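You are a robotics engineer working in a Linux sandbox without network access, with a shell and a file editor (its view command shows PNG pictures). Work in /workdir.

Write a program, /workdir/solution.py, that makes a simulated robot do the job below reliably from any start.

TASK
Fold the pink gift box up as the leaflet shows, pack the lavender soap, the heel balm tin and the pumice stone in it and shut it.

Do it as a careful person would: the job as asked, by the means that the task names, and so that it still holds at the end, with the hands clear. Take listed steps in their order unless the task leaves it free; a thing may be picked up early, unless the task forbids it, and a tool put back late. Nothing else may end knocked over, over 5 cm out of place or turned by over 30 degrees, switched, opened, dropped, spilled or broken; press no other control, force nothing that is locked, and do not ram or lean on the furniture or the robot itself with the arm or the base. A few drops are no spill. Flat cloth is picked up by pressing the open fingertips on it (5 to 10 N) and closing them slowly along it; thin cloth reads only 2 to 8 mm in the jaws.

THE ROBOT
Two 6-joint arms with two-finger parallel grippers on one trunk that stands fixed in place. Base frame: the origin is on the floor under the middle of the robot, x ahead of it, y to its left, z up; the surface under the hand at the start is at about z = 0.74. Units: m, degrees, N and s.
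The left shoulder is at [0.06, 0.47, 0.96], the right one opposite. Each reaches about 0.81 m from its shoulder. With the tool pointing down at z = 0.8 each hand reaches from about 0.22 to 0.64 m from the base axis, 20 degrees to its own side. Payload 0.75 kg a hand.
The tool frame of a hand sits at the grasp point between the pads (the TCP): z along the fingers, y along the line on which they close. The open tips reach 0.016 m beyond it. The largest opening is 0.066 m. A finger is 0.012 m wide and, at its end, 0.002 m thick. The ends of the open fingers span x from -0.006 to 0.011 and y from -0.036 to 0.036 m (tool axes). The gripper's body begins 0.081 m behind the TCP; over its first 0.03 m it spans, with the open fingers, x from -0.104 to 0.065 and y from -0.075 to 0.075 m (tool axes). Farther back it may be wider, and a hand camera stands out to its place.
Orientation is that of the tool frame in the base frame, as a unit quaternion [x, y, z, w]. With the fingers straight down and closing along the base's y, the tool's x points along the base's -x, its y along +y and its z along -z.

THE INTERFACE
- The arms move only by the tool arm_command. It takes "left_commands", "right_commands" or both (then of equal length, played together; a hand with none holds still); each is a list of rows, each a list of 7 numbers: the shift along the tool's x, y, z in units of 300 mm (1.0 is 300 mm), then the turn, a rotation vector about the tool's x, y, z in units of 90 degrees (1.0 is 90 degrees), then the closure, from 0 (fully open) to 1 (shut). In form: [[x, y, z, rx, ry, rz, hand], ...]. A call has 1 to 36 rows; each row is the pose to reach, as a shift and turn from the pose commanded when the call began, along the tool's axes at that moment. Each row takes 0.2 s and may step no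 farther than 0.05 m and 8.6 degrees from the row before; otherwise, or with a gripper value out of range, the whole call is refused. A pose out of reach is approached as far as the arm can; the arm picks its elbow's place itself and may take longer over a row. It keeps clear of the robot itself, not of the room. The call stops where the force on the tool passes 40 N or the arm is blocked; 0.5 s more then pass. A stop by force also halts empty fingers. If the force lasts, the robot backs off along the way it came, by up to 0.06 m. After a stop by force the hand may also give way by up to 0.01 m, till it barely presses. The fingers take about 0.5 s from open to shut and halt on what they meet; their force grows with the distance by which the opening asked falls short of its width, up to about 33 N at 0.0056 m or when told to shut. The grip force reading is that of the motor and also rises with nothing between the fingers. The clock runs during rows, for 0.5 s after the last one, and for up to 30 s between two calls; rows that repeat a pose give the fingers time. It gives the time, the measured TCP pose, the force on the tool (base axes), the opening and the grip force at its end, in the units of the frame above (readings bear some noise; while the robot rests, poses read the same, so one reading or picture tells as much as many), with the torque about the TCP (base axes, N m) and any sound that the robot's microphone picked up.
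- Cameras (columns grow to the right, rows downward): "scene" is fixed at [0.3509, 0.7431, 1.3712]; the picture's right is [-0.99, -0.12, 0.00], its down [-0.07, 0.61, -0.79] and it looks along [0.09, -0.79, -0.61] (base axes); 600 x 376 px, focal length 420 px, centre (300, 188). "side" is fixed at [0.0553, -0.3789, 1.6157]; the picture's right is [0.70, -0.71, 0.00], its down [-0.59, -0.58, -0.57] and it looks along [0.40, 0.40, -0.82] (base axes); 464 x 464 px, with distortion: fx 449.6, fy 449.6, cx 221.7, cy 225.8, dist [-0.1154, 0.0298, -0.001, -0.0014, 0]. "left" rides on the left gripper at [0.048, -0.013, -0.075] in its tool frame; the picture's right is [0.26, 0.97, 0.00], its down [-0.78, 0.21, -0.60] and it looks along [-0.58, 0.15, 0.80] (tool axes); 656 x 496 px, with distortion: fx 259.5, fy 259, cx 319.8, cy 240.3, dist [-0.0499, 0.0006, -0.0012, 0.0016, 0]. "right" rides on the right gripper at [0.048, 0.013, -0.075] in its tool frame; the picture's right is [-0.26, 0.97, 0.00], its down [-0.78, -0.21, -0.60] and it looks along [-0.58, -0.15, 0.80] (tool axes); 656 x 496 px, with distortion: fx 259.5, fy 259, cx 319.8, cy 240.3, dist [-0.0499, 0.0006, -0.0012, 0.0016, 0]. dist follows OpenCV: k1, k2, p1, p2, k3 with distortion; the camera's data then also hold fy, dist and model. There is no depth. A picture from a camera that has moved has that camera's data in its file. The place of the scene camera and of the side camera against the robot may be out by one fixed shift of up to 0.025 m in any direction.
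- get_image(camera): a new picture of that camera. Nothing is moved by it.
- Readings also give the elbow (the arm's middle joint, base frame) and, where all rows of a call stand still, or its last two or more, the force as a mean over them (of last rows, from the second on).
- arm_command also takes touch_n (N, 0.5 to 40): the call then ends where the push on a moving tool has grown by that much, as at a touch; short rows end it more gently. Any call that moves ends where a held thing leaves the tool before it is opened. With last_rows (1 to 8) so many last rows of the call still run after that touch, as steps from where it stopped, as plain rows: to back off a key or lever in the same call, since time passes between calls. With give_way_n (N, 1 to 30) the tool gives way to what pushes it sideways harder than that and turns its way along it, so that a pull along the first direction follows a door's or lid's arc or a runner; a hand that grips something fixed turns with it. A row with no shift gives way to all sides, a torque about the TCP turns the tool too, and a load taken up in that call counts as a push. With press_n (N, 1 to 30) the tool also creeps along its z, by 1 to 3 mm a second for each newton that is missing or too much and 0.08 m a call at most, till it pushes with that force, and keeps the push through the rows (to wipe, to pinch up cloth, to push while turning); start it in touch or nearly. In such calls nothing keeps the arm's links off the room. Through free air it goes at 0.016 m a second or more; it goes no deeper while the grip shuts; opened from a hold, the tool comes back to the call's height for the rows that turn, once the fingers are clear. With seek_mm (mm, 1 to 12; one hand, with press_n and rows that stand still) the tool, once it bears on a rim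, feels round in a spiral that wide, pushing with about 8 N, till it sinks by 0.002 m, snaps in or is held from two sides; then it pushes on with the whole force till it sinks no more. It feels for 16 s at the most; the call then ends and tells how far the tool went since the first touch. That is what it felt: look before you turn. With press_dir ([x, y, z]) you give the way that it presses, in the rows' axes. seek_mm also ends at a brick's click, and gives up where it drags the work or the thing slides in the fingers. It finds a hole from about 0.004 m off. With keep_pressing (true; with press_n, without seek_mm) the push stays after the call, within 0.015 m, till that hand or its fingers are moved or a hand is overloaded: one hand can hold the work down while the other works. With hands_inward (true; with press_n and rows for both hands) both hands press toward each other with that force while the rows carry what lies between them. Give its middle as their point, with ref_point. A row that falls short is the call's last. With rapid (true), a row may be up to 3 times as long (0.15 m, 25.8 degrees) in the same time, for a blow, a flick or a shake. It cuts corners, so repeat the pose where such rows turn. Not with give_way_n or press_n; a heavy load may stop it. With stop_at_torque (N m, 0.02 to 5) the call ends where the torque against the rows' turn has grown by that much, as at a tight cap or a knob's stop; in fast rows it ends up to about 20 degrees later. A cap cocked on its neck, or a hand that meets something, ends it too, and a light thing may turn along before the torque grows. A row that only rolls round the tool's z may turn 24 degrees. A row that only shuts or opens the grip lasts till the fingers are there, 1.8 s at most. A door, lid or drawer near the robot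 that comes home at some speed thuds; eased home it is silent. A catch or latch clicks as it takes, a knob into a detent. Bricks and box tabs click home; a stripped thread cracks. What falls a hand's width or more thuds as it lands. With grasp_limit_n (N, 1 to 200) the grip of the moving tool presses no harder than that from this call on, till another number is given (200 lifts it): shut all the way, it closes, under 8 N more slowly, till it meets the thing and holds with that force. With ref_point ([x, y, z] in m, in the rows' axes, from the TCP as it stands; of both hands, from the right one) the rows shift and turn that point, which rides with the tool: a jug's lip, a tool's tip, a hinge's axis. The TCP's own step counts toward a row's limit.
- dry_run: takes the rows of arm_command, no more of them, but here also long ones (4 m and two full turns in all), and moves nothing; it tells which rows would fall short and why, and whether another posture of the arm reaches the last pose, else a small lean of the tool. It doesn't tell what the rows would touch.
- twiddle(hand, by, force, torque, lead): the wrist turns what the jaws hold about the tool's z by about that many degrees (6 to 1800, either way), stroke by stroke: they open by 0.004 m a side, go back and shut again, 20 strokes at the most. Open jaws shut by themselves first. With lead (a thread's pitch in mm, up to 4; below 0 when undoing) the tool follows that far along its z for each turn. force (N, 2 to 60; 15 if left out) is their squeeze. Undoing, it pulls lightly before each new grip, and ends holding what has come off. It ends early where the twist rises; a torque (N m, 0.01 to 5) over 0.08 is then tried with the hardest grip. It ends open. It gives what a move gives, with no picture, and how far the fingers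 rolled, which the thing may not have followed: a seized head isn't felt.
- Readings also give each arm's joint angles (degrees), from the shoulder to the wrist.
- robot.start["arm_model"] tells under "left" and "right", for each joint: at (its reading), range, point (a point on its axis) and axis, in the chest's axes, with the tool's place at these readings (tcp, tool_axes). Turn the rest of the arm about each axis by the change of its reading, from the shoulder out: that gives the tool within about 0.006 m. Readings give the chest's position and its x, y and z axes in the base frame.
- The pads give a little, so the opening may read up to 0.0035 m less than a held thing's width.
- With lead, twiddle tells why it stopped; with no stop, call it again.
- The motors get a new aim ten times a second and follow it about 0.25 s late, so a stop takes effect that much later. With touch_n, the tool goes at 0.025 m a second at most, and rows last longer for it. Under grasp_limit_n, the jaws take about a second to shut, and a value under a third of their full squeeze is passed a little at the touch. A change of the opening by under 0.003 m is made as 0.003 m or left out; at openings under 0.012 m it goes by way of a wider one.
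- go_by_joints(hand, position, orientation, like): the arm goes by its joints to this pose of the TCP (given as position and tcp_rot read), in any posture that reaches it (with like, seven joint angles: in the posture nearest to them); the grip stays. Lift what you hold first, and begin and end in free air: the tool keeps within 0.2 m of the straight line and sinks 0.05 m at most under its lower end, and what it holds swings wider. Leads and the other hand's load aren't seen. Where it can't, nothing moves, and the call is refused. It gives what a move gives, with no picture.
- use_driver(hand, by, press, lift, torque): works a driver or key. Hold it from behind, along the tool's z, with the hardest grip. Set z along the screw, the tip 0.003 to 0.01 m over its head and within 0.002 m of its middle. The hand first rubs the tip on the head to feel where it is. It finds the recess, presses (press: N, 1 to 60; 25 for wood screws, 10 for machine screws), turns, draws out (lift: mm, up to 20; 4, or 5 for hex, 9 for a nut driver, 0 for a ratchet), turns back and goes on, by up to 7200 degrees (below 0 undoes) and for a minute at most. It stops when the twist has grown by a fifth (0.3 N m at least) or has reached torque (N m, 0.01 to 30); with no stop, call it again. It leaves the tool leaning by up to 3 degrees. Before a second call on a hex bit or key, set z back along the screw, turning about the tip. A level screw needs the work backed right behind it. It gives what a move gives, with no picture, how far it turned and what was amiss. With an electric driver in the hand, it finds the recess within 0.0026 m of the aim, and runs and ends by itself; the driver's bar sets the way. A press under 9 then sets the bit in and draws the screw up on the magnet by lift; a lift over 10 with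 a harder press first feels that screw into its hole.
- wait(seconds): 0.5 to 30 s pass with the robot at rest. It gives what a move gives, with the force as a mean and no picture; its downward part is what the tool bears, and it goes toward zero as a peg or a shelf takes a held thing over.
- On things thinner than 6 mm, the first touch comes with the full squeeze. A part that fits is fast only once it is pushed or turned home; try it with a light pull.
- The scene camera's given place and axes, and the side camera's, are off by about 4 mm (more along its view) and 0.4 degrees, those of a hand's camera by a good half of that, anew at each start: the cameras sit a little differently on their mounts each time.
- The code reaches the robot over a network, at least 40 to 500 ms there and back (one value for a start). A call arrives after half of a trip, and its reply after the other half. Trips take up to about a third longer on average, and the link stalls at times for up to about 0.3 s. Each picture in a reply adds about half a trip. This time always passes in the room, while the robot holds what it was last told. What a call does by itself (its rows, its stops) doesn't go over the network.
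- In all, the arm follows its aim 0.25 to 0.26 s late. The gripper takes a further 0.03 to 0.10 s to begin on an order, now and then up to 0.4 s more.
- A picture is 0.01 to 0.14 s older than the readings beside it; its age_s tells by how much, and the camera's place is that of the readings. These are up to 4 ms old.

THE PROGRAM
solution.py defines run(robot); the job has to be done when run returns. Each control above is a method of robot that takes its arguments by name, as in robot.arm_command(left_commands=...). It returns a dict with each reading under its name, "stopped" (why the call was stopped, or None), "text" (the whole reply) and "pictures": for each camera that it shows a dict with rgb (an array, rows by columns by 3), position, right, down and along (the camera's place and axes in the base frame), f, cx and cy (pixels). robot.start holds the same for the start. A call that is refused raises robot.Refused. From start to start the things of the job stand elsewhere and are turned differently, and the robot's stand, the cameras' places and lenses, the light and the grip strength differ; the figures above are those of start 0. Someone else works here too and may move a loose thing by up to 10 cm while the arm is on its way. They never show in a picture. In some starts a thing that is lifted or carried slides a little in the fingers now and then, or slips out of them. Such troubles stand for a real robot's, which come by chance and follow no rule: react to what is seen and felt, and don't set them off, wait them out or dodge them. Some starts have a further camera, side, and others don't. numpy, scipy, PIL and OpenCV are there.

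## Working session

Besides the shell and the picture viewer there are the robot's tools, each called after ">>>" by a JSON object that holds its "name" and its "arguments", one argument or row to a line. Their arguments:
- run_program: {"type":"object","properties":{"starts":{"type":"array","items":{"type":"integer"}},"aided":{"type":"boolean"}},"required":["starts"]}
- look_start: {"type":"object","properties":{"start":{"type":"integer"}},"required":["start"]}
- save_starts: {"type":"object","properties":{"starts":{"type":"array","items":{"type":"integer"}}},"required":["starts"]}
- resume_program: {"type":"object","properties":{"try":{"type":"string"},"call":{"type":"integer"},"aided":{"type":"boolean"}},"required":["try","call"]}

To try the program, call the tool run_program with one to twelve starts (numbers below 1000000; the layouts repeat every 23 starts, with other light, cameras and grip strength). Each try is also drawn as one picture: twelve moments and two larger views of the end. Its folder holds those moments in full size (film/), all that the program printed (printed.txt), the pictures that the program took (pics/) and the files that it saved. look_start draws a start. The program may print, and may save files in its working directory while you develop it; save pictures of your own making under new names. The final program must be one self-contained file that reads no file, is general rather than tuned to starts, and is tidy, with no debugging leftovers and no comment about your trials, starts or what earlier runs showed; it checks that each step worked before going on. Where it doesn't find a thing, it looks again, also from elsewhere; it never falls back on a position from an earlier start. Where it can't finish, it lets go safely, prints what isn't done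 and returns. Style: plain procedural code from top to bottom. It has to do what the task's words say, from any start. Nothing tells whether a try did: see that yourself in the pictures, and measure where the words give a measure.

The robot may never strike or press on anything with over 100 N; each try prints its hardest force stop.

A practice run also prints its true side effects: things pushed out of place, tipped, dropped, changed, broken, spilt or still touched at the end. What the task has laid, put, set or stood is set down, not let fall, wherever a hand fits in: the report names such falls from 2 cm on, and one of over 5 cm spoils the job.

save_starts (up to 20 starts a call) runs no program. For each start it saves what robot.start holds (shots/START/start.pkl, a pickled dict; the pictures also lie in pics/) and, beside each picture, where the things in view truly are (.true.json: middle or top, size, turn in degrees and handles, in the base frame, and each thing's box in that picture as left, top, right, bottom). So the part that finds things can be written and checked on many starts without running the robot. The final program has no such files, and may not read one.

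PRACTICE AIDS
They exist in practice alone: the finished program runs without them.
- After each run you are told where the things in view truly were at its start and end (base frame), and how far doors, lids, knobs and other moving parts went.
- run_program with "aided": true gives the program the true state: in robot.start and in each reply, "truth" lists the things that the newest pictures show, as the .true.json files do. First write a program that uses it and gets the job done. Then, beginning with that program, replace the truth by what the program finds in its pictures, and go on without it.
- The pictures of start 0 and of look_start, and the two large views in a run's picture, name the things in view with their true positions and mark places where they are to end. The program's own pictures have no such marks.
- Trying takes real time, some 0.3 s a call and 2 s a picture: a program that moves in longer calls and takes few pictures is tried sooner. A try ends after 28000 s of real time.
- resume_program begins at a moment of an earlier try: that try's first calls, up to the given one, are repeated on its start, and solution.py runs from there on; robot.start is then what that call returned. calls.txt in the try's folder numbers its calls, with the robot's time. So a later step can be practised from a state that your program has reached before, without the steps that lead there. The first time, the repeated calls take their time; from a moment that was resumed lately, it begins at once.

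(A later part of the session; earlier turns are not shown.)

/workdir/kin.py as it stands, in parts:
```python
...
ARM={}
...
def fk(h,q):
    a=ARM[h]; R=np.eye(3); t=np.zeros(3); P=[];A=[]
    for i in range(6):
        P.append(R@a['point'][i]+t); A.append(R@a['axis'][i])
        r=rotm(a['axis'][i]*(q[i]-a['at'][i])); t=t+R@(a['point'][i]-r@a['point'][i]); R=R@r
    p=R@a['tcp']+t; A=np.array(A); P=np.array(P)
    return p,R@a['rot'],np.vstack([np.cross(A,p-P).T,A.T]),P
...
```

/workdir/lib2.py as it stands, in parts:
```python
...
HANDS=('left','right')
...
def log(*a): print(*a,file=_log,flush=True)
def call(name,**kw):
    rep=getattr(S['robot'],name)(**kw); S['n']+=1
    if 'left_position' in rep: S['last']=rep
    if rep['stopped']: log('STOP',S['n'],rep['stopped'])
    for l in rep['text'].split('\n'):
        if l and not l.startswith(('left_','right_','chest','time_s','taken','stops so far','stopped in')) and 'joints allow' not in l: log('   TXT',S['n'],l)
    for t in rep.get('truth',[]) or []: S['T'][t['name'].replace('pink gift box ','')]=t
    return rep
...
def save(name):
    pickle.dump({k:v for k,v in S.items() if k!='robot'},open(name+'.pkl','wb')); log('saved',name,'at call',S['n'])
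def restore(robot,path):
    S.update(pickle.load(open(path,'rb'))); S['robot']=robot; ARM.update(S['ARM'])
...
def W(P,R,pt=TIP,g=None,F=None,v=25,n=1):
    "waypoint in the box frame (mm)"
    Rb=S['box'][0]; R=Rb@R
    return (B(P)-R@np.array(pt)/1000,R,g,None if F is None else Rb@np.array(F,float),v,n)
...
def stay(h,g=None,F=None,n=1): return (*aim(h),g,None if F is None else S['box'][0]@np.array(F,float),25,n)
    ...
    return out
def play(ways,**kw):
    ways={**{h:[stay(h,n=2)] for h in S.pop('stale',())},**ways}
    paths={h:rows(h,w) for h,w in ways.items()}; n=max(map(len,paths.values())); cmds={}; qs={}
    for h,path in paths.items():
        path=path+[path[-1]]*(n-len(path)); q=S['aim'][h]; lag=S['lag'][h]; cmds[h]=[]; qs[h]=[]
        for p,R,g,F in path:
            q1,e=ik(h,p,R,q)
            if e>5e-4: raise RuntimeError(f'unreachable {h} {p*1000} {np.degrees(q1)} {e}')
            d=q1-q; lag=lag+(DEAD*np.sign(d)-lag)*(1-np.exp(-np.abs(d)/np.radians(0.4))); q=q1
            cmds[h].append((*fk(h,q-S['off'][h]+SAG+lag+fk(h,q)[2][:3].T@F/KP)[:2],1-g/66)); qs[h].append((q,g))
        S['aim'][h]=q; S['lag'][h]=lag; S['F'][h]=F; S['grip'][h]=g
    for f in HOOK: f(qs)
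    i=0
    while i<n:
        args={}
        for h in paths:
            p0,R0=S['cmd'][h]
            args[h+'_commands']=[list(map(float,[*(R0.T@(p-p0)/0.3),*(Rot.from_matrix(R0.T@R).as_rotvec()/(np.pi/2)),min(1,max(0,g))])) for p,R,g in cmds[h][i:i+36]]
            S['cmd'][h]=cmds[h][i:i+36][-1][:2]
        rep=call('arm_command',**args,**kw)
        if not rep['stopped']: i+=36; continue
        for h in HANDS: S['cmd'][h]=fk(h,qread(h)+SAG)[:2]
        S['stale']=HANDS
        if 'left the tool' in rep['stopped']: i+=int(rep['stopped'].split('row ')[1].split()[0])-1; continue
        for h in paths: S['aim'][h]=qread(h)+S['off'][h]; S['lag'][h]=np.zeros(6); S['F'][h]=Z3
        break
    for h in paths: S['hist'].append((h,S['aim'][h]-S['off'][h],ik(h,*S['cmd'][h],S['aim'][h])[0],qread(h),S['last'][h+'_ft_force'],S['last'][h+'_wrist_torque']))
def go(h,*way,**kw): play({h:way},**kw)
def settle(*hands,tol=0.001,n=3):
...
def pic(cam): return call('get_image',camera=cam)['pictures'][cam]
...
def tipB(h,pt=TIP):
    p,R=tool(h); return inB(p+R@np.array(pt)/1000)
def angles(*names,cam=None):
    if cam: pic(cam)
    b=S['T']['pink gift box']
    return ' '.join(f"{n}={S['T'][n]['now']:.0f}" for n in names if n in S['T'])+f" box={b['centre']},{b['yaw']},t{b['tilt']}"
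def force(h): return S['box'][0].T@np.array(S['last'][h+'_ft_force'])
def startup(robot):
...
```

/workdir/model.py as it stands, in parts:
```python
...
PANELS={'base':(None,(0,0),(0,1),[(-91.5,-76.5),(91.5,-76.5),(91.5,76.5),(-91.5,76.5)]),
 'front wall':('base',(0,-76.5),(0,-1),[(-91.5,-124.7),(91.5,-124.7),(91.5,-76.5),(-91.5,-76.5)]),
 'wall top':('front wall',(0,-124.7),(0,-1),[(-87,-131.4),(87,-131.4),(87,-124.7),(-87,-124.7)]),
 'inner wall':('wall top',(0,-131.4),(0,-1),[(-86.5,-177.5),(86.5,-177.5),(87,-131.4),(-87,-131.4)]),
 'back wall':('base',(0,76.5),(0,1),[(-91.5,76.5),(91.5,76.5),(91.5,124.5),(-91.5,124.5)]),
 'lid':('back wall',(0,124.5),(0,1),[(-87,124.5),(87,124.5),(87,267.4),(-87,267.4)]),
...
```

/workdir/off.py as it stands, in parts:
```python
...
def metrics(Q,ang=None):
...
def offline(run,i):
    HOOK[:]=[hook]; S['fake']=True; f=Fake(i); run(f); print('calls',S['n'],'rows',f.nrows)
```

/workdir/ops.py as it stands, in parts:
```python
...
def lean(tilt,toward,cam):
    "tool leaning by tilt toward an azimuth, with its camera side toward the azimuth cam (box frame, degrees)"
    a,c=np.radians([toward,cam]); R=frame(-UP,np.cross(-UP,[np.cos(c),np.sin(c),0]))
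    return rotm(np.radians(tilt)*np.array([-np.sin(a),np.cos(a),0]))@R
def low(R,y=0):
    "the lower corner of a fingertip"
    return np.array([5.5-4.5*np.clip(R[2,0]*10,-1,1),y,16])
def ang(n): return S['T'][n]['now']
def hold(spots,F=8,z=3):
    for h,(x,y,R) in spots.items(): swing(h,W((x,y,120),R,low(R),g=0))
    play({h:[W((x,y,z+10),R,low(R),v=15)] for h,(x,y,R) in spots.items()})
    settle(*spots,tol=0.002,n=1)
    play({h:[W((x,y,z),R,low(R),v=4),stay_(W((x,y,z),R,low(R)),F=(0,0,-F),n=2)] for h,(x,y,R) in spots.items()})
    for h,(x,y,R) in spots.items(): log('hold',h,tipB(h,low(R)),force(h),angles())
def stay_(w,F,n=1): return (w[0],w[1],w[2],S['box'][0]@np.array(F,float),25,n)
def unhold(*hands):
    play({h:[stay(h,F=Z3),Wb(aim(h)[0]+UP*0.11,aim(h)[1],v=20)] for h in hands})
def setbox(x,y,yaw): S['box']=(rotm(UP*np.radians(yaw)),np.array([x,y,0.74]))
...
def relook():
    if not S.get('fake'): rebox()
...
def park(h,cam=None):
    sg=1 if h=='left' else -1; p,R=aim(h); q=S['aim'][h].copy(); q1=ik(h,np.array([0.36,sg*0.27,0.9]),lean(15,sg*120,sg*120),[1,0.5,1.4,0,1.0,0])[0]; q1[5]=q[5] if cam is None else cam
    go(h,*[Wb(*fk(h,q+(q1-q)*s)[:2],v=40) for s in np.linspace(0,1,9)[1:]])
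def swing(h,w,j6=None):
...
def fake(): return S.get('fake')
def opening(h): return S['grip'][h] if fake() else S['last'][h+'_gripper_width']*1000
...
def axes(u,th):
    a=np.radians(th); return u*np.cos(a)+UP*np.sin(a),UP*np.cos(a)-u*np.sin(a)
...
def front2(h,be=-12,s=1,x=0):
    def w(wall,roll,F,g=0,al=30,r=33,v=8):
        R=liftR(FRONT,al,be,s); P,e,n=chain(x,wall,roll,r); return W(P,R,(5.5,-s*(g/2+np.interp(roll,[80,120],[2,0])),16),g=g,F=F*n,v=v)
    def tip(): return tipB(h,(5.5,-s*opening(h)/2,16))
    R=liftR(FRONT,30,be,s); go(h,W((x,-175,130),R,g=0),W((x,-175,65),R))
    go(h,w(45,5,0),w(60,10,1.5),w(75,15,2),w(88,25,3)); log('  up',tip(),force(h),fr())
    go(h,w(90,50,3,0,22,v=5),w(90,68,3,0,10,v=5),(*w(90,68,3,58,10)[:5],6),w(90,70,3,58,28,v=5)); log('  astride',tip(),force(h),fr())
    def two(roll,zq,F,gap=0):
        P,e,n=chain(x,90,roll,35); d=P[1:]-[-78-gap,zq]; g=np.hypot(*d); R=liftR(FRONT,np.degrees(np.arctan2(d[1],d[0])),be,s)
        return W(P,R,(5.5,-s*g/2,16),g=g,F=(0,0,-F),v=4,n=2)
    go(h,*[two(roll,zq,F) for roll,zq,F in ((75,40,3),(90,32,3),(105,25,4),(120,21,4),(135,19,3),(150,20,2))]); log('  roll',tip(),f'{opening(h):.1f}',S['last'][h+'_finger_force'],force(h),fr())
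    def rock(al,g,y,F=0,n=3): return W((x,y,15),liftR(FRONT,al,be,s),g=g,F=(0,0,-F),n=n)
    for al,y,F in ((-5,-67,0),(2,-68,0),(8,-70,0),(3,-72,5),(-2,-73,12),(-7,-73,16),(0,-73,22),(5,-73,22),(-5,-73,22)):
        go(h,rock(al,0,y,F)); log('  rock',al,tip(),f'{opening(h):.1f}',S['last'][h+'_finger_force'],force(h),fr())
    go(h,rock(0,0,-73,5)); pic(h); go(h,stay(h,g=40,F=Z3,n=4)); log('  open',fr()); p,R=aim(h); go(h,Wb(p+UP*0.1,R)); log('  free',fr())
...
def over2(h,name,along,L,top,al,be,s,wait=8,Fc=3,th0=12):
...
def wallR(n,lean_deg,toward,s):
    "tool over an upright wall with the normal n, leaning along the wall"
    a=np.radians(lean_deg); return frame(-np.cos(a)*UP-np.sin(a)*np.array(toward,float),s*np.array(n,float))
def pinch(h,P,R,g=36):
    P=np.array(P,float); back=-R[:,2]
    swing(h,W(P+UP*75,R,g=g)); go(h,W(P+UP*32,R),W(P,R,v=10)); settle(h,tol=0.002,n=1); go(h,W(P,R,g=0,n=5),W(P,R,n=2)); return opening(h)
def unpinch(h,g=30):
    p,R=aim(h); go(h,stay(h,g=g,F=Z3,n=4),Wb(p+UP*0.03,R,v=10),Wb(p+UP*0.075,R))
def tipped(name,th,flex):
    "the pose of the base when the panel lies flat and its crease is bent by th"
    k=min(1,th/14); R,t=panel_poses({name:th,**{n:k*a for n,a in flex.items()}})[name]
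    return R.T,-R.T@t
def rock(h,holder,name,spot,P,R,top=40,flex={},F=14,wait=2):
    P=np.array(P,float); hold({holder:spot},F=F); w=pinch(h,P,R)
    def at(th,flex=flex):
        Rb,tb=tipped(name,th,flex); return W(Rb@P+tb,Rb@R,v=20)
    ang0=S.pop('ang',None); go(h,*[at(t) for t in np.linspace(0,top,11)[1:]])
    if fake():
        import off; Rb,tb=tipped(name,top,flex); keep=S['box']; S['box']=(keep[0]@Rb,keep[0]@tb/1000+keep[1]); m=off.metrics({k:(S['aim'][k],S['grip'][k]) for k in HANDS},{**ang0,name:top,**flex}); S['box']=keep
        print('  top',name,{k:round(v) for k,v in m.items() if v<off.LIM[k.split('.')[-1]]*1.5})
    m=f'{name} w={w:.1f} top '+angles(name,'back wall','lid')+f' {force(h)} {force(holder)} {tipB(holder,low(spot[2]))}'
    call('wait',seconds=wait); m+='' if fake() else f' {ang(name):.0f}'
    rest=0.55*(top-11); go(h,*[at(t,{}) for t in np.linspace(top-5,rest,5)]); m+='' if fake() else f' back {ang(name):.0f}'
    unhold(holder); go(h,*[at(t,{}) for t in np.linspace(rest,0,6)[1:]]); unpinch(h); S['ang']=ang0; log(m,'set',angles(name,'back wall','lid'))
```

View /workdir/runs/033_start6/film.png

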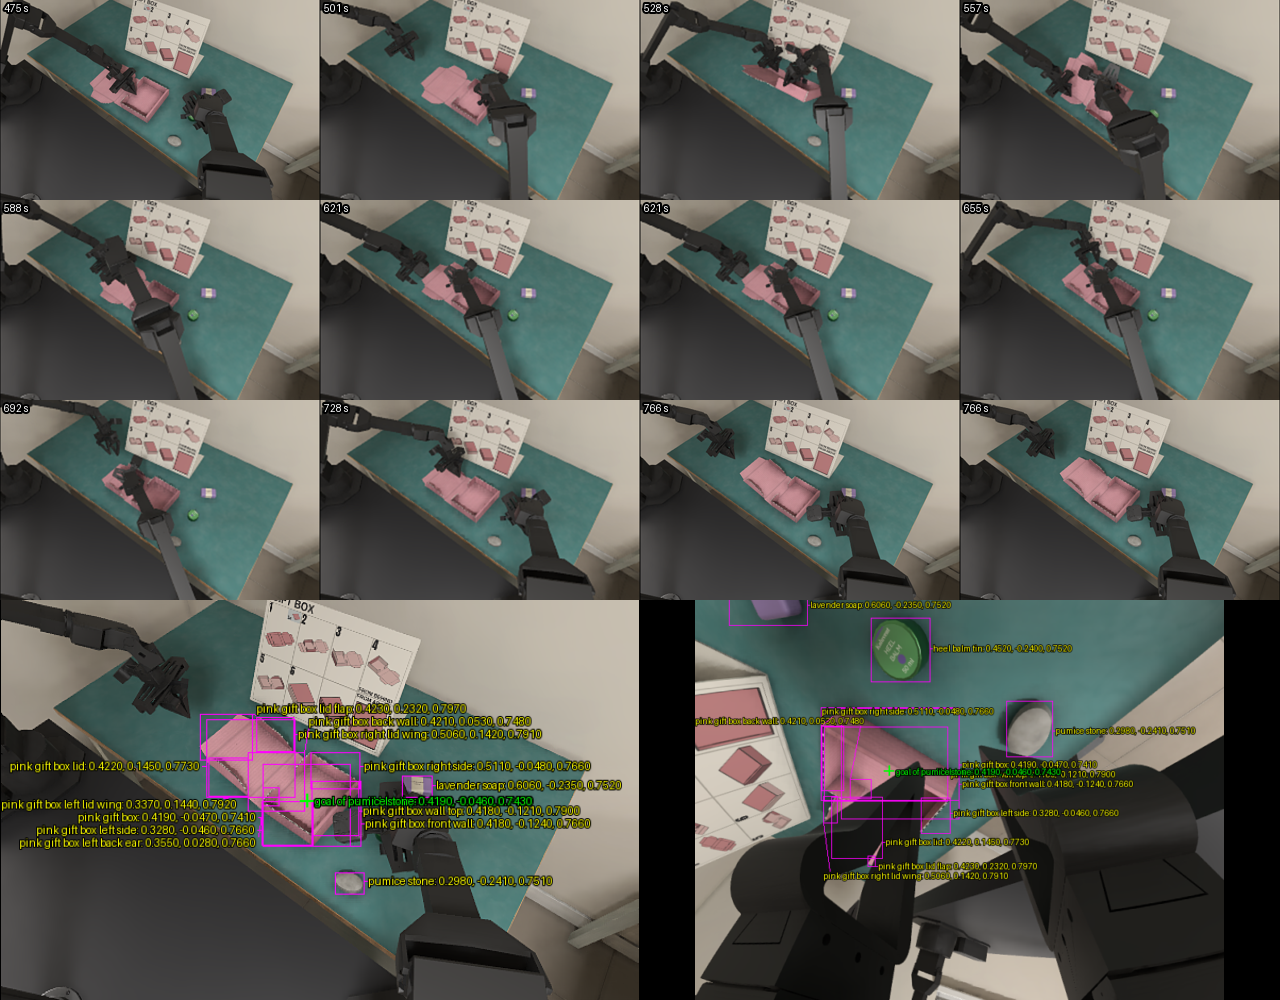

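```bash
cd /workdir && cat > /tmp/a.py <<'E'
import sys; sys.path.insert(0,'/workdir')
import pickle, numpy as np
from kin import *
np.set_printoptions(linewidth=200,suppress=True,precision=1)
S=pickle.load(open('/workdir/runs/033_start6/J.pkl','rb')); ARM.update(S['ARM'])
H=S['hist']
for i,(h,qa,qc,qr,f,t) in enumerate(H):
    if i>len(H)-38 and h=='right': print(i,h,fk(h,qr)[0]*1000,(fk(h,qr)[0]-fk(h,qa)[0])*1000,np.degrees(qr),np.degrees(qr-qa),f,t)
E
python3 /tmp/a.py; sed -n 226,240p runs/033_start6/calls.txt; ls runs/033_start6/film
```

```text
173 right [313.  -19.6 859.2] [-0.5  0.   0.6] [ 54.6  25.8  99.1  30.   33.1 -60.3] [ 0.2 -0.2  0.1 -0.7 -0.1  0.8] [4.2, 6.3, -2.1] [-0.07, 0.07, -0.02]
174 right [311.1 -21.1 779.9] [-2.3 -0.7 -3.6] [ 54.6  35.2 101.2  42.5  23.9 -74.8] [ 0.2  0.2  0.5  0.8 -0.8 -0.9] [0.7, 0.0, 1.0] [0.03, 0.01, 0.0]
175 right [309.  -23.8 778.7] [-4.4 -3.4 -4.8] [ 54.6  35.2 101.2  41.3  25.  -73.8] [ 0.2  0.2  0.5 -0.4  0.3  0.1] [-2.9, -3.1, 0.4] [0.05, -0.04, 0.02]
176 right [313.8 -23.5 780.8] [ 0.4 -3.1 -2.7] [ 54.1  35.2 100.8  41.7  25.  -74. ] [-0.3  0.2  0.2 -0.   0.3 -0.2] [0.2, -1.4, 2.3] [-0.06, -0.05, -0.05]
177 right [388.2 -18.5 892.3] [-3.5 -4.7 -0.9] [ 39.3  56.4  42.8  45.2  94.9 -44.7] [-0.1 -0.8  1.8 -0.3  0.3 -0.6] [-15.9, -16.4, 6.8] [-0.16, -0.08, 0.26]
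178 right [333.2 -23.1 828.6] [-0.8 -3.3 -3.9] [ 47.3  37.   86.9  40.7  51.7 -66. ] [-0.2  0.4 -0.1 -0.4  0.8 -0.3] [5.1, 4.0, -1.6] [-0.08, 0.11, -0.1]
180 right [311.8 -21.  782.7] [-1.6 -0.6 -0.8] [ 54.4  35.  100.9  42.3  24.7 -74.4] [ 0.  -0.   0.3  0.6  0.  -0.5] [2.3, 3.6, -1.1] [-0.05, 0.09, 0.01]
181 right [313.4 -17.8 859. ] [-0.1  1.8  0.4] [ 54.6  26.2  98.4  29.9  33.6 -60.9] [ 0.2  0.2 -0.6 -0.7  0.3  0.3] [-0.4, -1.0, -3.9] [0.05, -0.07, 0.05]
185 right [494.8 -34.9 855. ] [ 0.6 -4.2 -3.6] [ 39.9  50.9  51.1  17.8  64.5 -58.5] [-0.4  0.   0.6  0.1  0.  -0.4] [-12.5, -8.4, 0.2] [0.07, -0.05, 0.04]
186 right [495.4 -34.5 779.6] [ 1.5 -3.5 -4.1] [ 39.9  57.   54.   19.5  55.7 -61.6] [-0.4  0.3  0.1  0.1 -0.   0. ] [1.3, 1.3, 1.3] [-0.02, 0.09, -0.03]
187 right [494.2 -32.3 779.1] [ 0.3 -1.3 -4.6] [ 40.1  57.1  54.2  19.4  55.3 -61.6] [-0.1  0.3  0.2  0.  -0.5 -0. ] [3.5, 2.2, 1.0] [0.0, 0.1, -0.03]
188 right [494.  -33.1 778.6] [ 0.1 -2.1 -5.1] [ 40.1  57.   54.3  19.3  55.3 -61.7] [-0.1  0.3  0.4 -0.1 -0.4 -0.1] [0.6, -1.4, 0.2] [0.01, 0.06, -0.07]
189 right [413.6 -29.3 896. ] [ 3.7 -3.7 -1.6] [ 58.7  26.7  96.5 -55.1  26.7   2.6] [-0.6  0.1  0.2 -0.  -0.2  0.3] [6.4, 7.7, -3.2] [-0.01, -0.05, -0.02]
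190 right [475.1 -33.9 829.5] [ 2.6 -3.3 -6. ] [ 45.2  41.4  76.4   6.3  34.5 -55. ] [-0.4  0.5  0.2 -0.  -0.5  0.1] [-7.2, -7.7, 1.3] [-0.02, -0.02, -0.06]
192 right [491.6 -32.7 780.6] [-2.3 -1.7 -3.1] [ 40.3  56.5  54.8  19.2  55.3 -61.8] [ 0.1 -0.2  0.9 -0.2 -0.4 -0.2] [-9.4, -7.7, 1.6] [0.02, -0.06, -0.05]
193 right [493.6 -33.2 853.1] [-0.6 -2.5 -5.5] [ 40.2  51.1  51.   17.3  64.3 -58. ] [-0.   0.2  0.5 -0.4 -0.2  0.1] [0.1, 0.2, -3.3] [0.08, -0.08, 0.04]
197 right [308.2 -73.3 858.7] [1.8 1.3 2.8] [  45.6   19.4  119.8   84.4   30.2 -120.4] [ 0.1 -0.3 -0.5 -1.1 -0.4  1.1] [5.1, 3.6, -2.4] [0.0, 0.06, 0.02]
198 right [304.  -74.6 779.9] [-0.8  0.8 -0.7] [  45.6   32.1  120.   104.4   31.8 -143.7] [ 0.1  0.2 -0.1 -0.1  0.   0.3] [-2.7, -2.8, 3.4] [-0.1, -0.04, -0.05]
199 right [305.4 -73.5 779.6] [ 0.6  1.9 -1. ] [  45.6   32.3  119.7  104.5   31.7 -144.1] [ 0.2  0.3 -0.5 -0.1 -0.1 -0.1] [-2.2, -3.3, 2.0] [-0.05, -0.05, -0.02]
200 right [306.4  28.3 948.4] [-1.1 -0.6 -5.6] [ 63.4  42.   47.1   0.8  87.8 -28.9] [ 0.   0.1  0.9  0.1 -0.5  0.3] [-5.3, -11.4, -3.4] [-0.01, 0.03, 0.11]
202 right [306.5 -52.9 851.3] [-1.2  1.4  1.5] [ 51.4  21.7 110.   46.2  27.7 -78.8] [ 0.3 -0.2 -0.  -0.3 -0.2  0.8] [0.2, 0.4, 2.9] [-0.03, 0.1, 0.02]
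204 right [308.6 -65.4 801.2] [ 3.8 10.  20.6] [  45.8   29.9  119.6  105.3   32.7 -143.9] [ 0.3 -2.  -0.5  0.8  0.9  0.1] [-3.2, -5.2, 24.9] [-0.17, 0.02, -0.04]
205 right [305.1 -76.1 855.5] [-1.3 -1.5 -0.4] [  45.6   19.4  120.8   85.9   30.1 -121.6] [ 0.2 -0.3  0.5  0.4 -0.5 -0. ] [-1.4, -1.2, -4.0] [-0.01, -0.02, -0.02]
226 565.9 s arm_command
227 568.0 s arm_command
228 570.3 s arm_command
229 572.0 s arm_command
230 575.7 s arm_command
231 577.5 s arm_command
232 580.8 s arm_command
233 583.7 s arm_command
234 585.6 s arm_command
235 588.3 s wait
236 591.2 s arm_command
237 593.5 s arm_command
238 595.3 s arm_command
239 599.0 s arm_command
240 601.5 s arm_command
00_475s.png
01_501s.png
02_528s.png
03_557s.png
04_588s.png
05_621s.png
06_621s.png
07_655s.png
08_692s.png
09_728s.png
10_766s.png
11_766s.png
```

```bash
cd /workdir && python3 - <<'E'
s=open('lib2.py').read()
s=s.replace("def play(ways,**kw):","def play(ways,through=False,**kw):")
s=s.replace("if 'left the tool' in rep['stopped']:","if through and 'left the tool' in rep['stopped']:")
s=s.replace("def go(h,*way,**kw): play({h:way},**kw)","    return rep['stopped']\ndef go(h,*way,**kw): return play({h:way},**kw)")
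open('lib2.py','w').write(s)
s=open('ops.py').read()
s=s.replace("(150,20,2))]); log('  roll'","(150,20,2))],through=True); log('  roll'")
s=s[:s.index('def rock(h,holder')]
s+='''def rock(h,holder,name,spot,P,R,top=40,flex={},F=14,wait=2,goal=None):
    P=np.array(P,float); hold({holder:spot},F=F); ang0=S.pop('ang',None)
    def at(th,flex=flex):
        Rb,tb=tipped(name,th,flex); return W(Rb@P+tb,Rb@R,v=20)
    for _ in range(3):
        w=pinch(h,P,R)
        if not go(h,*[at(t) for t in np.linspace(0,top,11)[1:]]): break
        log('  slipped',opening(h),tipB(h),angles(name)); go(h,stay(h,g=36,n=3)); relook()
    if fake():
        import off; Rb,tb=tipped(name,top,flex); keep=S['box']; S['box']=(keep[0]@Rb,keep[0]@tb/1000+keep[1]); m=off.metrics({k:(S['aim'][k],S['grip'][k]) for k in HANDS},{**ang0,name:top,**flex}); S['box']=keep
        print('  top',name,{k:round(v) for k,v in m.items() if v<off.LIM[k.split('.')[-1]]*1.5})
    m=f'{name} w={w:.1f} top '+angles(name,'back wall','lid')+f' {force(h)} {force(holder)} {tipB(holder,low(spot[2]))}'
    call('wait',seconds=wait); m+='' if fake() else f' {ang(name):.0f}'
    rest=0.55*(top-11); go(h,*[at(t,{}) for t in np.linspace(top-5,rest,5)]); m+='' if fake() else f' back {ang(name):.0f}'
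    unhold(holder)
    if goal is not None: setbox(*goal)
    go(h,*[at(t,{}) for t in np.linspace(rest*0.7,0,5)]); unpinch(h); S['ang']=ang0; log(m,'set',angles(name,'back wall','lid'))
def lidpoint(a1,a2,r,x=0):
    e,n=axes(np.array([0,1.,0]),a1+a2); return np.array([x,76.5,1.5])+48*axes(np.array([0,1.,0]),a1)[0]+r*e-1.5*n,e,n
def lid(): return '' if fake() else ' '.join(f'{ang(n):.1f}' for n in ('back wall','lid','lid flap','left lid wing','right lid wing','inner wall'))+angles()
def close(a0=25,cam=90):
    h='left'; hold({'right':(0,-72,lean(30,-90,90))},F=10,z=52); relook(); ang0=S.pop('ang')
    def w(a1,a2,r,al,gap=0,F=0,fwd=0,v=12):
        P,e,n=lidpoint(a1,a2,r); R=lean(al,90,cam); return W(P-gap*n,R,g=0,F=F*n+fwd*e,v=v)
    def step(*ws,pic=False):
        go(h,*ws); log('  lid',tipB(h),force(h),lid())
        if pic: call('get_image',camera='scene')
    R=lean(58,90,cam); P=lidpoint(a0,0,143)[0]
    swing(h,W(P+[0,50,60],R,g=0)); go(h,W(P+[0,25,-15],R)); step(w(a0,0,128,58,14))
    step(w(40,5,128,55,8,1),w(55,8,126,52,2,1.5),w(70,12,124,48,0,1.5),w(85,16,122,45,0,2))
    step(w(90,30,122,40,0,2),w(90,45,122,38,0,2),pic=True)
    unhold('right'); park('right')
    for a2 in (58,68,74,80,86): step(w(90,a2,122,25,0,2.5,v=6),pic=a2 in (68,80))
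    for F in (6,12,18): step(w(90,90,122,20,0,F,v=6),stay_(w(90,90,122,20),F=(0,0,-F),n=3))
    unhold(h); log('  free',lid()); call('wait',seconds=10); log('  free',lid())
'''
open('ops.py','w').write(s)
E
cat > solution.py <<'E'
import sys; sys.path.insert(0,'/workdir')
from ops import *
X=np.array([1.,0,0]); Y=np.array([0,1.,0])
def run(robot):
    if fake():
        startup(robot); S['ang']={n:90 for n in PANELS if 'side' in n or 'ear' in n or 'wing' in n or n in('front wall','wall top','inner wall')}; setbox(0.419,-0.047,-1)
    else: restore(robot,'/workdir/runs/033_start6/K.pkl')
    relook()
    rock('right','left','lid flap',(0,278,lean(15,90,-90)),(-91.5,-10,30),wallR(X,48,-Y,-1),top=38,flex={'lid':6,'back wall':3},goal=(0.39,-0.065,0)); relook(); park('left')
    hold({'right':(-3,187,lean(35,-119,198))},F=14); relook()
    over2('left','lid flap',35,40.3,172,24,-3,1); relook(); park('left'); unhold('right'); park('right'); save('K')
    rock('right','left','back wall',(0,90,lean(22,90,-90)),(-91.5,-30,30),wallR(X,50,-Y,-1),top=55); relook(); park('left'); park('right'); save('L')
    close(); pic('scene'); save('M')
if __name__=='__main__':
    import off; off.offline(run,int(sys.argv[1]))
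E
python3 solution.py 6 2>&1 | tail -22
```

```text
Traceback (most recent call last):
  File "/workdir/solution.py", line 15, in <module>
    import off; off.offline(run,int(sys.argv[1]))
                ~~~~~~~~~~~^^^^^^^^^^^^^^^^^^^^^^
  File "/workdir/off.py", line 65, in offline
    HOOK[:]=[hook]; S['fake']=True; f=Fake(i); run(f); print('calls',S['n'],'rows',f.nrows)
                                               ~~~^^^
  File "/workdir/solution.py", line 9, in run
    rock('right','left','lid flap',(0,278,lean(15,90,-90)),(-91.5,-10,30),wallR(X,48,-Y,-1),top=38,flex={'lid':6,'back wall':3},goal=(0.39,-0.065,0)); relook(); park('left')
    ~~~~^^^^^^^^^^^^^^^^^^^^^^^^^^^^^^^^^^^^^^^^^^^^^^^^^^^^^^^^^^^^^^^^^^^^^^^^^^^^^^^^^^^^^^^^^^^^^^^^^^^^^^^^^^^^^^^^^^^^^^^^^^^^^^^^^^^^^^^^^^^^^
  File "/workdir/ops.py", line 252, in rock
    if not go(h,*[at(t) for t in np.linspace(0,top,11)[1:]]): break
           ~~^^^^^^^^^^^^^^^^^^^^^^^^^^^^^^^^^^^^^^^^^^^^^^^
  File "/workdir/lib2.py", line 84, in go
    def go(h,*way,**kw): return play({h:way},**kw)
                                ~~~~^^^^^^^^^^^^^^
  File "/workdir/lib2.py", line 63, in play
    if e>5e-4: raise RuntimeError(f'unreachable {h} {p*1000} {np.degrees(q1)} {e}')
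               ^^^^^^^^^^^^^^^^^^^^^^^^^^^^^^^^^^^^^^^^^^^^^^^^^^^^^^^^^^^^^^^^^^^^
RuntimeError: unreachable right [329.   41.9 961.6] [ 62.1  58.4  13.1   0.4 107.6 -26.8] 0.04021337657733616
```

```bash
cd /workdir && sed -i "s/^    relook()$/    relook(); carry(np.array([0.39,-0.07,0]))/; s/(-91.5,-10,30),wallR(X,48,-Y,-1),top=38/(-91.5,-25,30),wallR(X,50,-Y,-1),top=36/" solution.py && python3 solution.py 6 2>&1 | tail -22 | cut -c1-200
```

```text
  File "/workdir/solution.py", line 15, in <module>
    import off; off.offline(run,int(sys.argv[1]))
                ~~~~~~~~~~~^^^^^^^^^^^^^^^^^^^^^^
  File "/workdir/off.py", line 65, in offline
    HOOK[:]=[hook]; S['fake']=True; f=Fake(i); run(f); print('calls',S['n'],'rows',f.nrows)
                                               ~~~^^^
  File "/workdir/solution.py", line 13, in run
    close(); pic('scene'); save('M')
    ~~~~~^^
  File "/workdir/ops.py", line 279, in close
    for F in (6,12,18): step(w(90,90,122,20,0,F,v=6),stay_(w(90,90,122,20),F=(0,0,-F),n=3))
                        ~~~~^^^^^^^^^^^^^^^^^^^^^^^^^^^^^^^^^^^^^^^^^^^^^^^^^^^^^^^^^^^^^^^
  File "/workdir/ops.py", line 271, in step
    go(h,*ws); log('  lid',tipB(h),force(h),lid())
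    ~~^^^^^^^
  File "/workdir/lib2.py", line 84, in go
    def go(h,*way,**kw): return play({h:way},**kw)
                                ~~~~^^^^^^^^^^^^^^
  File "/workdir/lib2.py", line 63, in play
    if e>5e-4: raise RuntimeError(f'unreachable {h} {p*1000} {np.degrees(q1)} {e}')
               ^^^^^^^^^^^^^^^^^^^^^^^^^^^^^^^^^^^^^^^^^^^^^^^^^^^^^^^^^^^^^^^^^^^^
RuntimeError: unreachable left [ 390.  -110.2  807.9] [ 57.2  70.    2.   10.7  84.7 -32.3] 0.11356026605687172
```

```bash
cd /workdir && sed -i "s/top=55); relook/top=55,goal=(0.39,-0.01,0)); relook/" solution.py && sed -i "s/w(90,a2,122,25/w(90,a2,122,30/; s/w(90,90,122,20/w(90,90,122,28/g" ops.py && python3 solution.py 6 2>&1 | tail -22 | cut -c1-200
```

```text
  top lid flap {}
  top back wall {}
  tight ['rock:262', 'run:12', 'offline:65'] {'hands': 25}
calls 85 rows 763
```

>>> {"name": "resume_program", "arguments": {
  "try": "033_start6",
  "call": 282,
  "aided": true
}}

```text
start 6: the program ran to its end; ended at 924 s after 84 calls; force stops 1, the hardest at 43 N; side effects: none; picture: runs/034_start6/film.png
truly, at the start (base frame, m): pink gift box middle [0.462, -0.007, 0.741], turned 1.0 degrees; lavender soap middle [0.606, -0.235, 0.752], turned -60.0 degrees; pink gift box inside top [0.462, -0.005, 0.743], turned 1.0 degrees; heel balm tin middle [0.452, -0.24, 0.752], turned -107.0 degrees; pumice stone middle [0.298, -0.241, 0.751], turned -73.0 degrees; pink gift box left side middle [0.346, -0.008, 0.741], turned to 0.0 degrees (shut 90.0, open 0.0); pink gift box left back ear middle [0.345, 0.092, 0.741], turned to 0.0 degrees (shut 90.0, open 0.0); pink gift box back wall middle [0.46, 0.094, 0.741], turned to -0.0 degrees (shut 90.0, open 0.0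); pink gift box left front ear middle [0.347, -0.11, 0.741], turned to -0.0 degrees (shut 90.0, open 0.0); pink gift box left lid wing middle [0.354, 0.191, 0.741], turned to 0.0 degrees (shut 90.0, open 0.0); pink gift box lid middle [0.459, 0.19, 0.741], turned to 0.0 degrees (shut 90.0, open 0.0); pink gift box front wall middle [0.463, -0.107, 0.741], turned to -0.0 degrees (shut 90.0, open 0.0); pink gift box wall top middle [0.463, -0.135, 0.741], turned to -0.0 degrees (shut 90.0, open 0.0); pink gift box right side middle [0.577, -0.005, 0.741], turned to 0.0 degrees (shut 90.0, open 0.0); pink gift box inner wall middle [0.463, -0.162, 0.741], turned to 0.0 degrees (shut 90.0, open 0.0); pink gift box right back ear middle [0.576, 0.095, 0.741], turned to 0.0 degrees (shut 90.0, open 0.0)
truly, at the end (base frame, m): pink gift box middle [0.399, -0.048, 0.741], turned 2.0 degrees; lavender soap middle [0.606, -0.235, 0.752], turned -60.0 degrees; pink gift box inside top [0.399, -0.047, 0.743], turned 2.0 degrees; heel balm tin middle [0.452, -0.24, 0.752], turned -107.0 degrees; pumice stone middle [0.298, -0.241, 0.751], turned -73.0 degrees; pink gift box wall top middle [0.401, -0.122, 0.79], turned to 90.3 degrees (shut 90.0, open 0.0); pink gift box inner wall middle [0.401, -0.118, 0.766], turned to 88.8 degrees (shut 90.0, open 0.0); pink gift box front wall middle [0.401, -0.125, 0.766], turned to 89.4 degrees (shut 90.0, open 0.0); pink gift box right side middle [0.49, -0.046, 0.766], turned to 90.2 degrees (shut 90.0, open 0.0); pink gift box left side middle [0.308, -0.051, 0.766], turned to 91.6 degrees (shut 90.0, open 0.0); pink gift box right back ear middle [0.461, 0.029, 0.765], turned to 86.0 degrees (shut 90.0, open 0.0); pink gift box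 left back ear middle [0.333, 0.024, 0.765], turned to 87.9 degrees (shut 90.0, open 0.0); pink gift box back wall middle [0.396, 0.052, 0.741], turned to -0.0 degrees (shut 90.0, open 0.0); pink gift box lid middle [0.394, 0.148, 0.741], turned to -0.0 degrees (shut 90.0, open 0.0); pink gift box right lid wing middle [0.498, 0.154, 0.746], turned to 15.7 degrees (shut 90.0, open 0.0); pink gift box left lid wing middle [0.289, 0.148, 0.746], turned to 15.8 degrees (shut 90.0, open 0.0)
truly, parts that move: pink gift box left side turns from 90 (shut) to 0 (open) degrees: 0 at the start, 0 to 91.7 on the way, 91.6 at the end; pink gift box left back ear turns from 90 (shut) to 0 (open) degrees: 0 at the start, 0 to 88.1 on the way, 87.9 at the end; pink gift box back wall turns from 90 (shut) to 0 (open) degrees: -0 at the start, -1.7 to 9.4 on the way, -0 at the end; pink gift box left front ear turns from 90 (shut) to 0 (open) degrees: -0 at the start, -0 to -0 on the way, -0 at the end; pink gift box left lid wing turns from 90 (shut) to 0 (open) degrees: 0 at the start, 0 to 41.9 on the way, 15.8 at the end; pink gift box lid turns from 90 (shut) to 0 (open) degrees: 0 at the start, -0.2 to 12.2 on the way, -0 at the end; pink gift box front wall turns from 90 (shut) to 0 (open) degrees: -0 at the start, -0 to 89.4 on the way, 89.4 at the end; pink gift box wall top turns from 90 (shut) to 0 (open) degrees: -0 at the start, -0 to 90.3 on the way, 90.3 at the end
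```

```bash
cd /workdir && ./L 1 300
```

```text
/workdir/runs/034_start6
 TXT 284 right hand out of reach, approached as far as the arm can: row 2 (row 2: the arm would meet the robot's body; short by 0.014 m and 0.0 degrees)
carried [0.4 -0.1 0.] box=[0.399, -0.049, 0.741],1.0,t0
hold left [0.3 277.2 6.6] [2. -1.8 3.9] box=[0.399, -0.049, 0.742],2.0,t0
 TXT 295 right hand out of reach, approached as far as the arm can: row 5 (row 5: the arm would meet the robot's body; short by 0.005 m and 0.0 degrees)
lid flap w=0.0 top lid flap=10 back wall=0 lid=-0 box=[0.399, -0.049, 0.742],2.0,t0 [-0.9 7.9 -0.1] [0.9 -1.6 4.9] [0.2 277.3 6.4] 10 back 10 set lid flap=13 back wall=0 lid=-0 box=[0.399, -0.048, 0.741],2.0,t0
 TXT 306 right hand out of reach, approached as far as the arm can: row 4 (row 4: the arm would meet the robot's body; short by 0.017 m and 0.0 degrees)
 TXT 308 right hand out of reach, approached as far as the arm can: row 4 (row 4: the arm would meet the robot's body; short by 0.029 m and 3.0 degrees)
hold right [-458.8 84.9 94.] [0.5 -9.1 5.1] box=[0.399, -0.048, 0.741],2.0,t0
lid flap 70 [57. 98.] 13 over [46.2 146.9] 13 [-4.9 3.3 2.1] more [43.6 152.8] 13 more [41.7 158.] 13 more [39.3 163.1] 13 held [39.3 163.1] 13 set lid flap=13 box=[0.399, -0.048, 0.741],2.0,t0
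 TXT 323 right hand out of reach, approached as far as the arm can: row 12 (row 12: the arm is stretched; short by 0.03 m and 3.0 degrees)
saved K at call 323
hold left [2.7 92.2 3.8] [2.3 -2.5 7.9] box=[0.399, -0.048, 0.741],2.0,t0
back wall w=0.0 top back wall=0 back wall=0 lid=0 box=[0.399, -0.048, 0.741],2.0,t0 [-1.3 7.1 1.2] [2.1 -1. 7.] [2.6 92.3 3.8] 0 back 0 set back wall=-0 back wall=-0 lid=-0 box=[0.399, -0.048, 0.741],2.0,t0
 TXT 339 right hand out of reach, approached as far as the arm can: row 13 (row 13: joint 6 at its end (1 is at the shoulder); short by 0.017 m and 4.0 degrees)
saved L at call 339
hold right [-440.9 95. 207.5] [-0.6 -0.6 1.5] box=[0.399, -0.048, 0.741],2.0,t0
 lid [12.6 234.5 84.2] [-4.8 2.3 1.9] -0.0 -0.0 12.8 15.8 15.7 88.8 box=[0.399, -0.048, 0.741],2.0,t0
 lid [5. 52.2 197.2] [-4.8 6.6 -1.5] -0.0 -0.0 12.8 15.8 15.7 88.8 box=[0.399, -0.048, 0.741],2.0,t0
 lid [6.1 -14.3 162.6] [-6.3 8.5 -0.8] -0.0 -0.0 12.8 15.8 15.7 88.8 box=[0.399, -0.048, 0.741],2.0,t0
 TXT 352 right hand out of reach, approached as far as the arm can: row 8 (row 8: the arm is stretched; short by 0.017 m and 0.0 degrees)
 lid [8.9 -31.3 137.9] [-6.3 10.7 -0.2] -0.0 -0.0 12.8 15.8 15.7 88.8 box=[0.399, -0.048, 0.741],2.0,t0
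 lid [10.4 -41.2 118.4] [-6.1 10.1 0.4] -0.0 -0.0 12.8 15.8 15.7 88.8 box=[0.399, -0.048, 0.741],2.0,t0
 lid [12.1 -44.5 104.3] [-7.6 11.4 1.1] -0.0 -0.0 12.8 15.8 15.7 88.8 box=[0.399, -0.048, 0.741],2.0,t0
 lid [13.9 -48. 93.8] [-6.7 10.9 1.7] -0.0 -0.0 12.8 15.8 15.7 88.8 box=[0.399, -0.048, 0.741],2.0,t0
 lid [13.8 -50.9 83.5] [-3.9 5.4 2.8] -0.0 -0.0 12.8 15.8 15.7 88.8 box=[0.399, -0.048, 0.741],2.0,t0
 lid [11.7 -44. 59.3] [-7.4 12.2 1.] -0.0 -0.0 12.8 15.8 15.7 88.8 box=[0.399, -0.048, 0.741],2.0,t0
 lid [10.5 -38.4 43.1] [2.1 -0.8 1.8] -0.0 -0.0 12.8 15.8 15.7 88.8 box=[0.399, -0.048, 0.741],2.0,t0
 lid [5.4 -30.5 24.7] [2.5 -3. 2.2] -0.0 -0.0 12.8 15.8 15.7 88.8 box=[0.399, -0.048, 0.741],2.0,t0
 free -0.0 -0.0 12.8 15.8 15.7 88.8 box=[0.399, -0.048, 0.741],2.0,t0
 free -0.0 -0.0 12.8 15.8 15.7 88.8 box=[0.399, -0.048, 0.741],2.0,t0
saved M at call 366
```

```bash
cd /workdir && cat > solution.py <<'E'
import sys; sys.path.insert(0,'/workdir')
from ops import *
X=np.array([1.,0,0]); Y=np.array([0,1.,0])
def run(robot):
    if fake():
        startup(robot); S['ang']={n:90 for n in PANELS if 'side' in n or 'ear' in n or n in('front wall','wall top','inner wall')}; setbox(0.407,-0.058,0)
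    else: restore(robot,'/workdir/runs/032_start6/I.pkl')
    relook()
    rock('right','left','right lid wing',(98,200,lean(15,90,-90)),(-91.5,40,28),wallR(X,30,-Y,-1),top=42,flex={'lid':3,'back wall':1}); relook()
    rock('right','left','left lid wing',(-98,200,lean(15,110,-90)),(91.5,20,28),wallR(X,22,-Y,-1),top=42,flex={'lid':3,'back wall':1},goal=(0.39,-0.07,0)); relook()
    rock('right','left','lid flap',(0,278,lean(15,90,-90)),(-91.5,-25,30),wallR(X,50,-Y,-1),top=36,flex={'lid':8,'back wall':5},goal=(0.405,-0.07,0)); relook(); save('J')
    park('left'); hold({'right':(18,152,lean(33,-118,180))},F=12); relook()
    over2('left','left lid wing',35,40,158,12,-6,-1); relook(); park('left')
    over2('left','right lid wing',32,40,158,10,22,-1); relook(); park('left')
    unhold('right'); hold({'right':(-3,187,lean(35,-119,198))},F=14); relook()
    over2('left','lid flap',35,40.3,172,24,-3,1); relook(); park('left'); unhold('right'); park('right'); save('K')
    rock('right','left','back wall',(0,90,lean(22,90,-90)),(-91.5,-30,30),wallR(X,50,-Y,-1),top=55,goal=(0.39,-0.01,0)); relook(); park('left'); park('right'); save('L')
    close(); pic('scene'); save('M')
if __name__=='__main__':
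    import off; off.offline(run,int(sys.argv[1]))
E
python3 solution.py 6 2>&1 | tail -22 | cut -c1-200
```

```text
  top right lid wing {'l.card': 15, 'r.reach': 20}
  top left lid wing {'l.j5': 21}
  top lid flap {}
  tight ['over2:222', 'run:13', 'offline:65'] {'l.platf': 24}
  tight ['over2:224', 'run:13', 'offline:65'] {'hands': 21}
  tight ['over2:231', 'run:13', 'offline:65'] {'hands': 25}
  top back wall {}
  tight ['rock:262', 'run:17', 'offline:65'] {'hands': 20}
calls 125 rows 1089
```

>>> {"name": "resume_program", "arguments": {
  "try": "032_start6",
  "call": 199,
  "aided": true
}}

```text
start 6: the program ran to its end; ended at 839 s after 127 calls; force stops 1, the hardest at 46 N; side effects: gift box lid is still touched; picture: runs/035_start6/film.png
truly, at the start (base frame, m): pink gift box middle [0.462, -0.007, 0.741], turned 1.0 degrees; lavender soap middle [0.606, -0.235, 0.752], turned -60.0 degrees; pink gift box inside top [0.462, -0.005, 0.743], turned 1.0 degrees; heel balm tin middle [0.452, -0.24, 0.752], turned -107.0 degrees; pumice stone middle [0.298, -0.241, 0.751], turned -73.0 degrees; pink gift box left side middle [0.346, -0.008, 0.741], turned to 0.0 degrees (shut 90.0, open 0.0); pink gift box left back ear middle [0.345, 0.092, 0.741], turned to 0.0 degrees (shut 90.0, open 0.0); pink gift box back wall middle [0.46, 0.094, 0.741], turned to -0.0 degrees (shut 90.0, open 0.0); pink gift box left front ear middle [0.347, -0.11, 0.741], turned to -0.0 degrees (shut 90.0, open 0.0); pink gift box left lid wing middle [0.354, 0.191, 0.741], turned to 0.0 degrees (shut 90.0, open 0.0); pink gift box lid middle [0.459, 0.19, 0.741], turned to 0.0 degrees (shut 90.0, open 0.0); pink gift box front wall middle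 [0.463, -0.107, 0.741], turned to -0.0 degrees (shut 90.0, open 0.0); pink gift box wall top middle [0.463, -0.135, 0.741], turned to -0.0 degrees (shut 90.0, open 0.0); pink gift box right side middle [0.577, -0.005, 0.741], turned to 0.0 degrees (shut 90.0, open 0.0); pink gift box inner wall middle [0.463, -0.162, 0.741], turned to 0.0 degrees (shut 90.0, open 0.0); pink gift box right back ear middle [0.576, 0.095, 0.741], turned to 0.0 degrees (shut 90.0, open 0.0)
truly, at the end (base frame, m): pink gift box middle [0.336, -0.213, 0.761], turned -10.0 degrees; lavender soap middle [0.606, -0.235, 0.752], turned -60.0 degrees; pink gift box inside top [0.337, -0.211, 0.762], turned -10.0 degrees; heel balm tin middle [0.456, -0.253, 0.752], turned -99.0 degrees; pumice stone middle [0.29, -0.277, 0.751], turned -41.0 degrees; pink gift box lid flap middle [0.395, -0.079, 0.92], turned to 103.2 degrees (shut 90.0, open 0.0); pink gift box lid middle [0.38, -0.079, 0.852], turned to 39.5 degrees (shut 90.0, open 0.0); pink gift box wall top middle [0.332, -0.287, 0.808], turned to 93.3 degrees (shut 90.0, open 0.0); pink gift box left lid wing middle [0.296, -0.08, 0.878], turned to 91.1 degrees (shut 90.0, open 0.0); pink gift box right lid wing middle [0.46, -0.11, 0.843], turned to 100.1 degrees (shut 90.0, open 0.0); pink gift box inner wall middle [0.328, -0.282, 0.784], turned to 85.9 degrees (shut 90.0, open 0.0); pink gift box front wall middle [0.327, -0.289, 0.784], turned to 89.4 degrees (shut 90.0, open 0.0); pink gift box right side middle [0.429, -0.23, 0.765], turned to 90.0 degrees (shut 90.0, open 0.0); pink gift box back wall middle [0.356, -0.118, 0.773], turned to 32.3 degrees (shut 90.0, open 0.0); pink gift box left side middle [0.253, -0.198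, 0.803], turned to 89.7 degrees (shut 90.0, open 0.0); pink gift box left back ear middle [0.292, -0.129, 0.797], turned to 87.5 degrees (shut 90.0, open 0.0)
truly, parts that move: pink gift box left side turns from 90 (shut) to 0 (open) degrees: 0 at the start, 0 to 91.6 on the way, 89.7 at the end; pink gift box left back ear turns from 90 (shut) to 0 (open) degrees: 0 at the start, 0 to 103.8 on the way, 87.5 at the end; pink gift box back wall turns from 90 (shut) to 0 (open) degrees: -0 at the start, -1.2 to 57.8 on the way, 32.3 at the end; pink gift box left front ear turns from 90 (shut) to 0 (open) degrees: -0 at the start, -0 to -0 on the way, -0 at the end; pink gift box left lid wing turns from 90 (shut) to 0 (open) degrees: 0 at the start, 0 to 154.9 on the way, 91.1 at the end; pink gift box lid turns from 90 (shut) to 0 (open) degrees: 0 at the start, -1.1 to 65 on the way, 39.5 at the end; pink gift box front wall turns from 90 (shut) to 0 (open) degrees: -0 at the start, -0 to 90.6 on the way, 89.4 at the end; pink gift box wall top turns from 90 (shut) to 0 (open) degrees: -0 at the start, -0 to 93.3 on the way, 93.3 at the end
```

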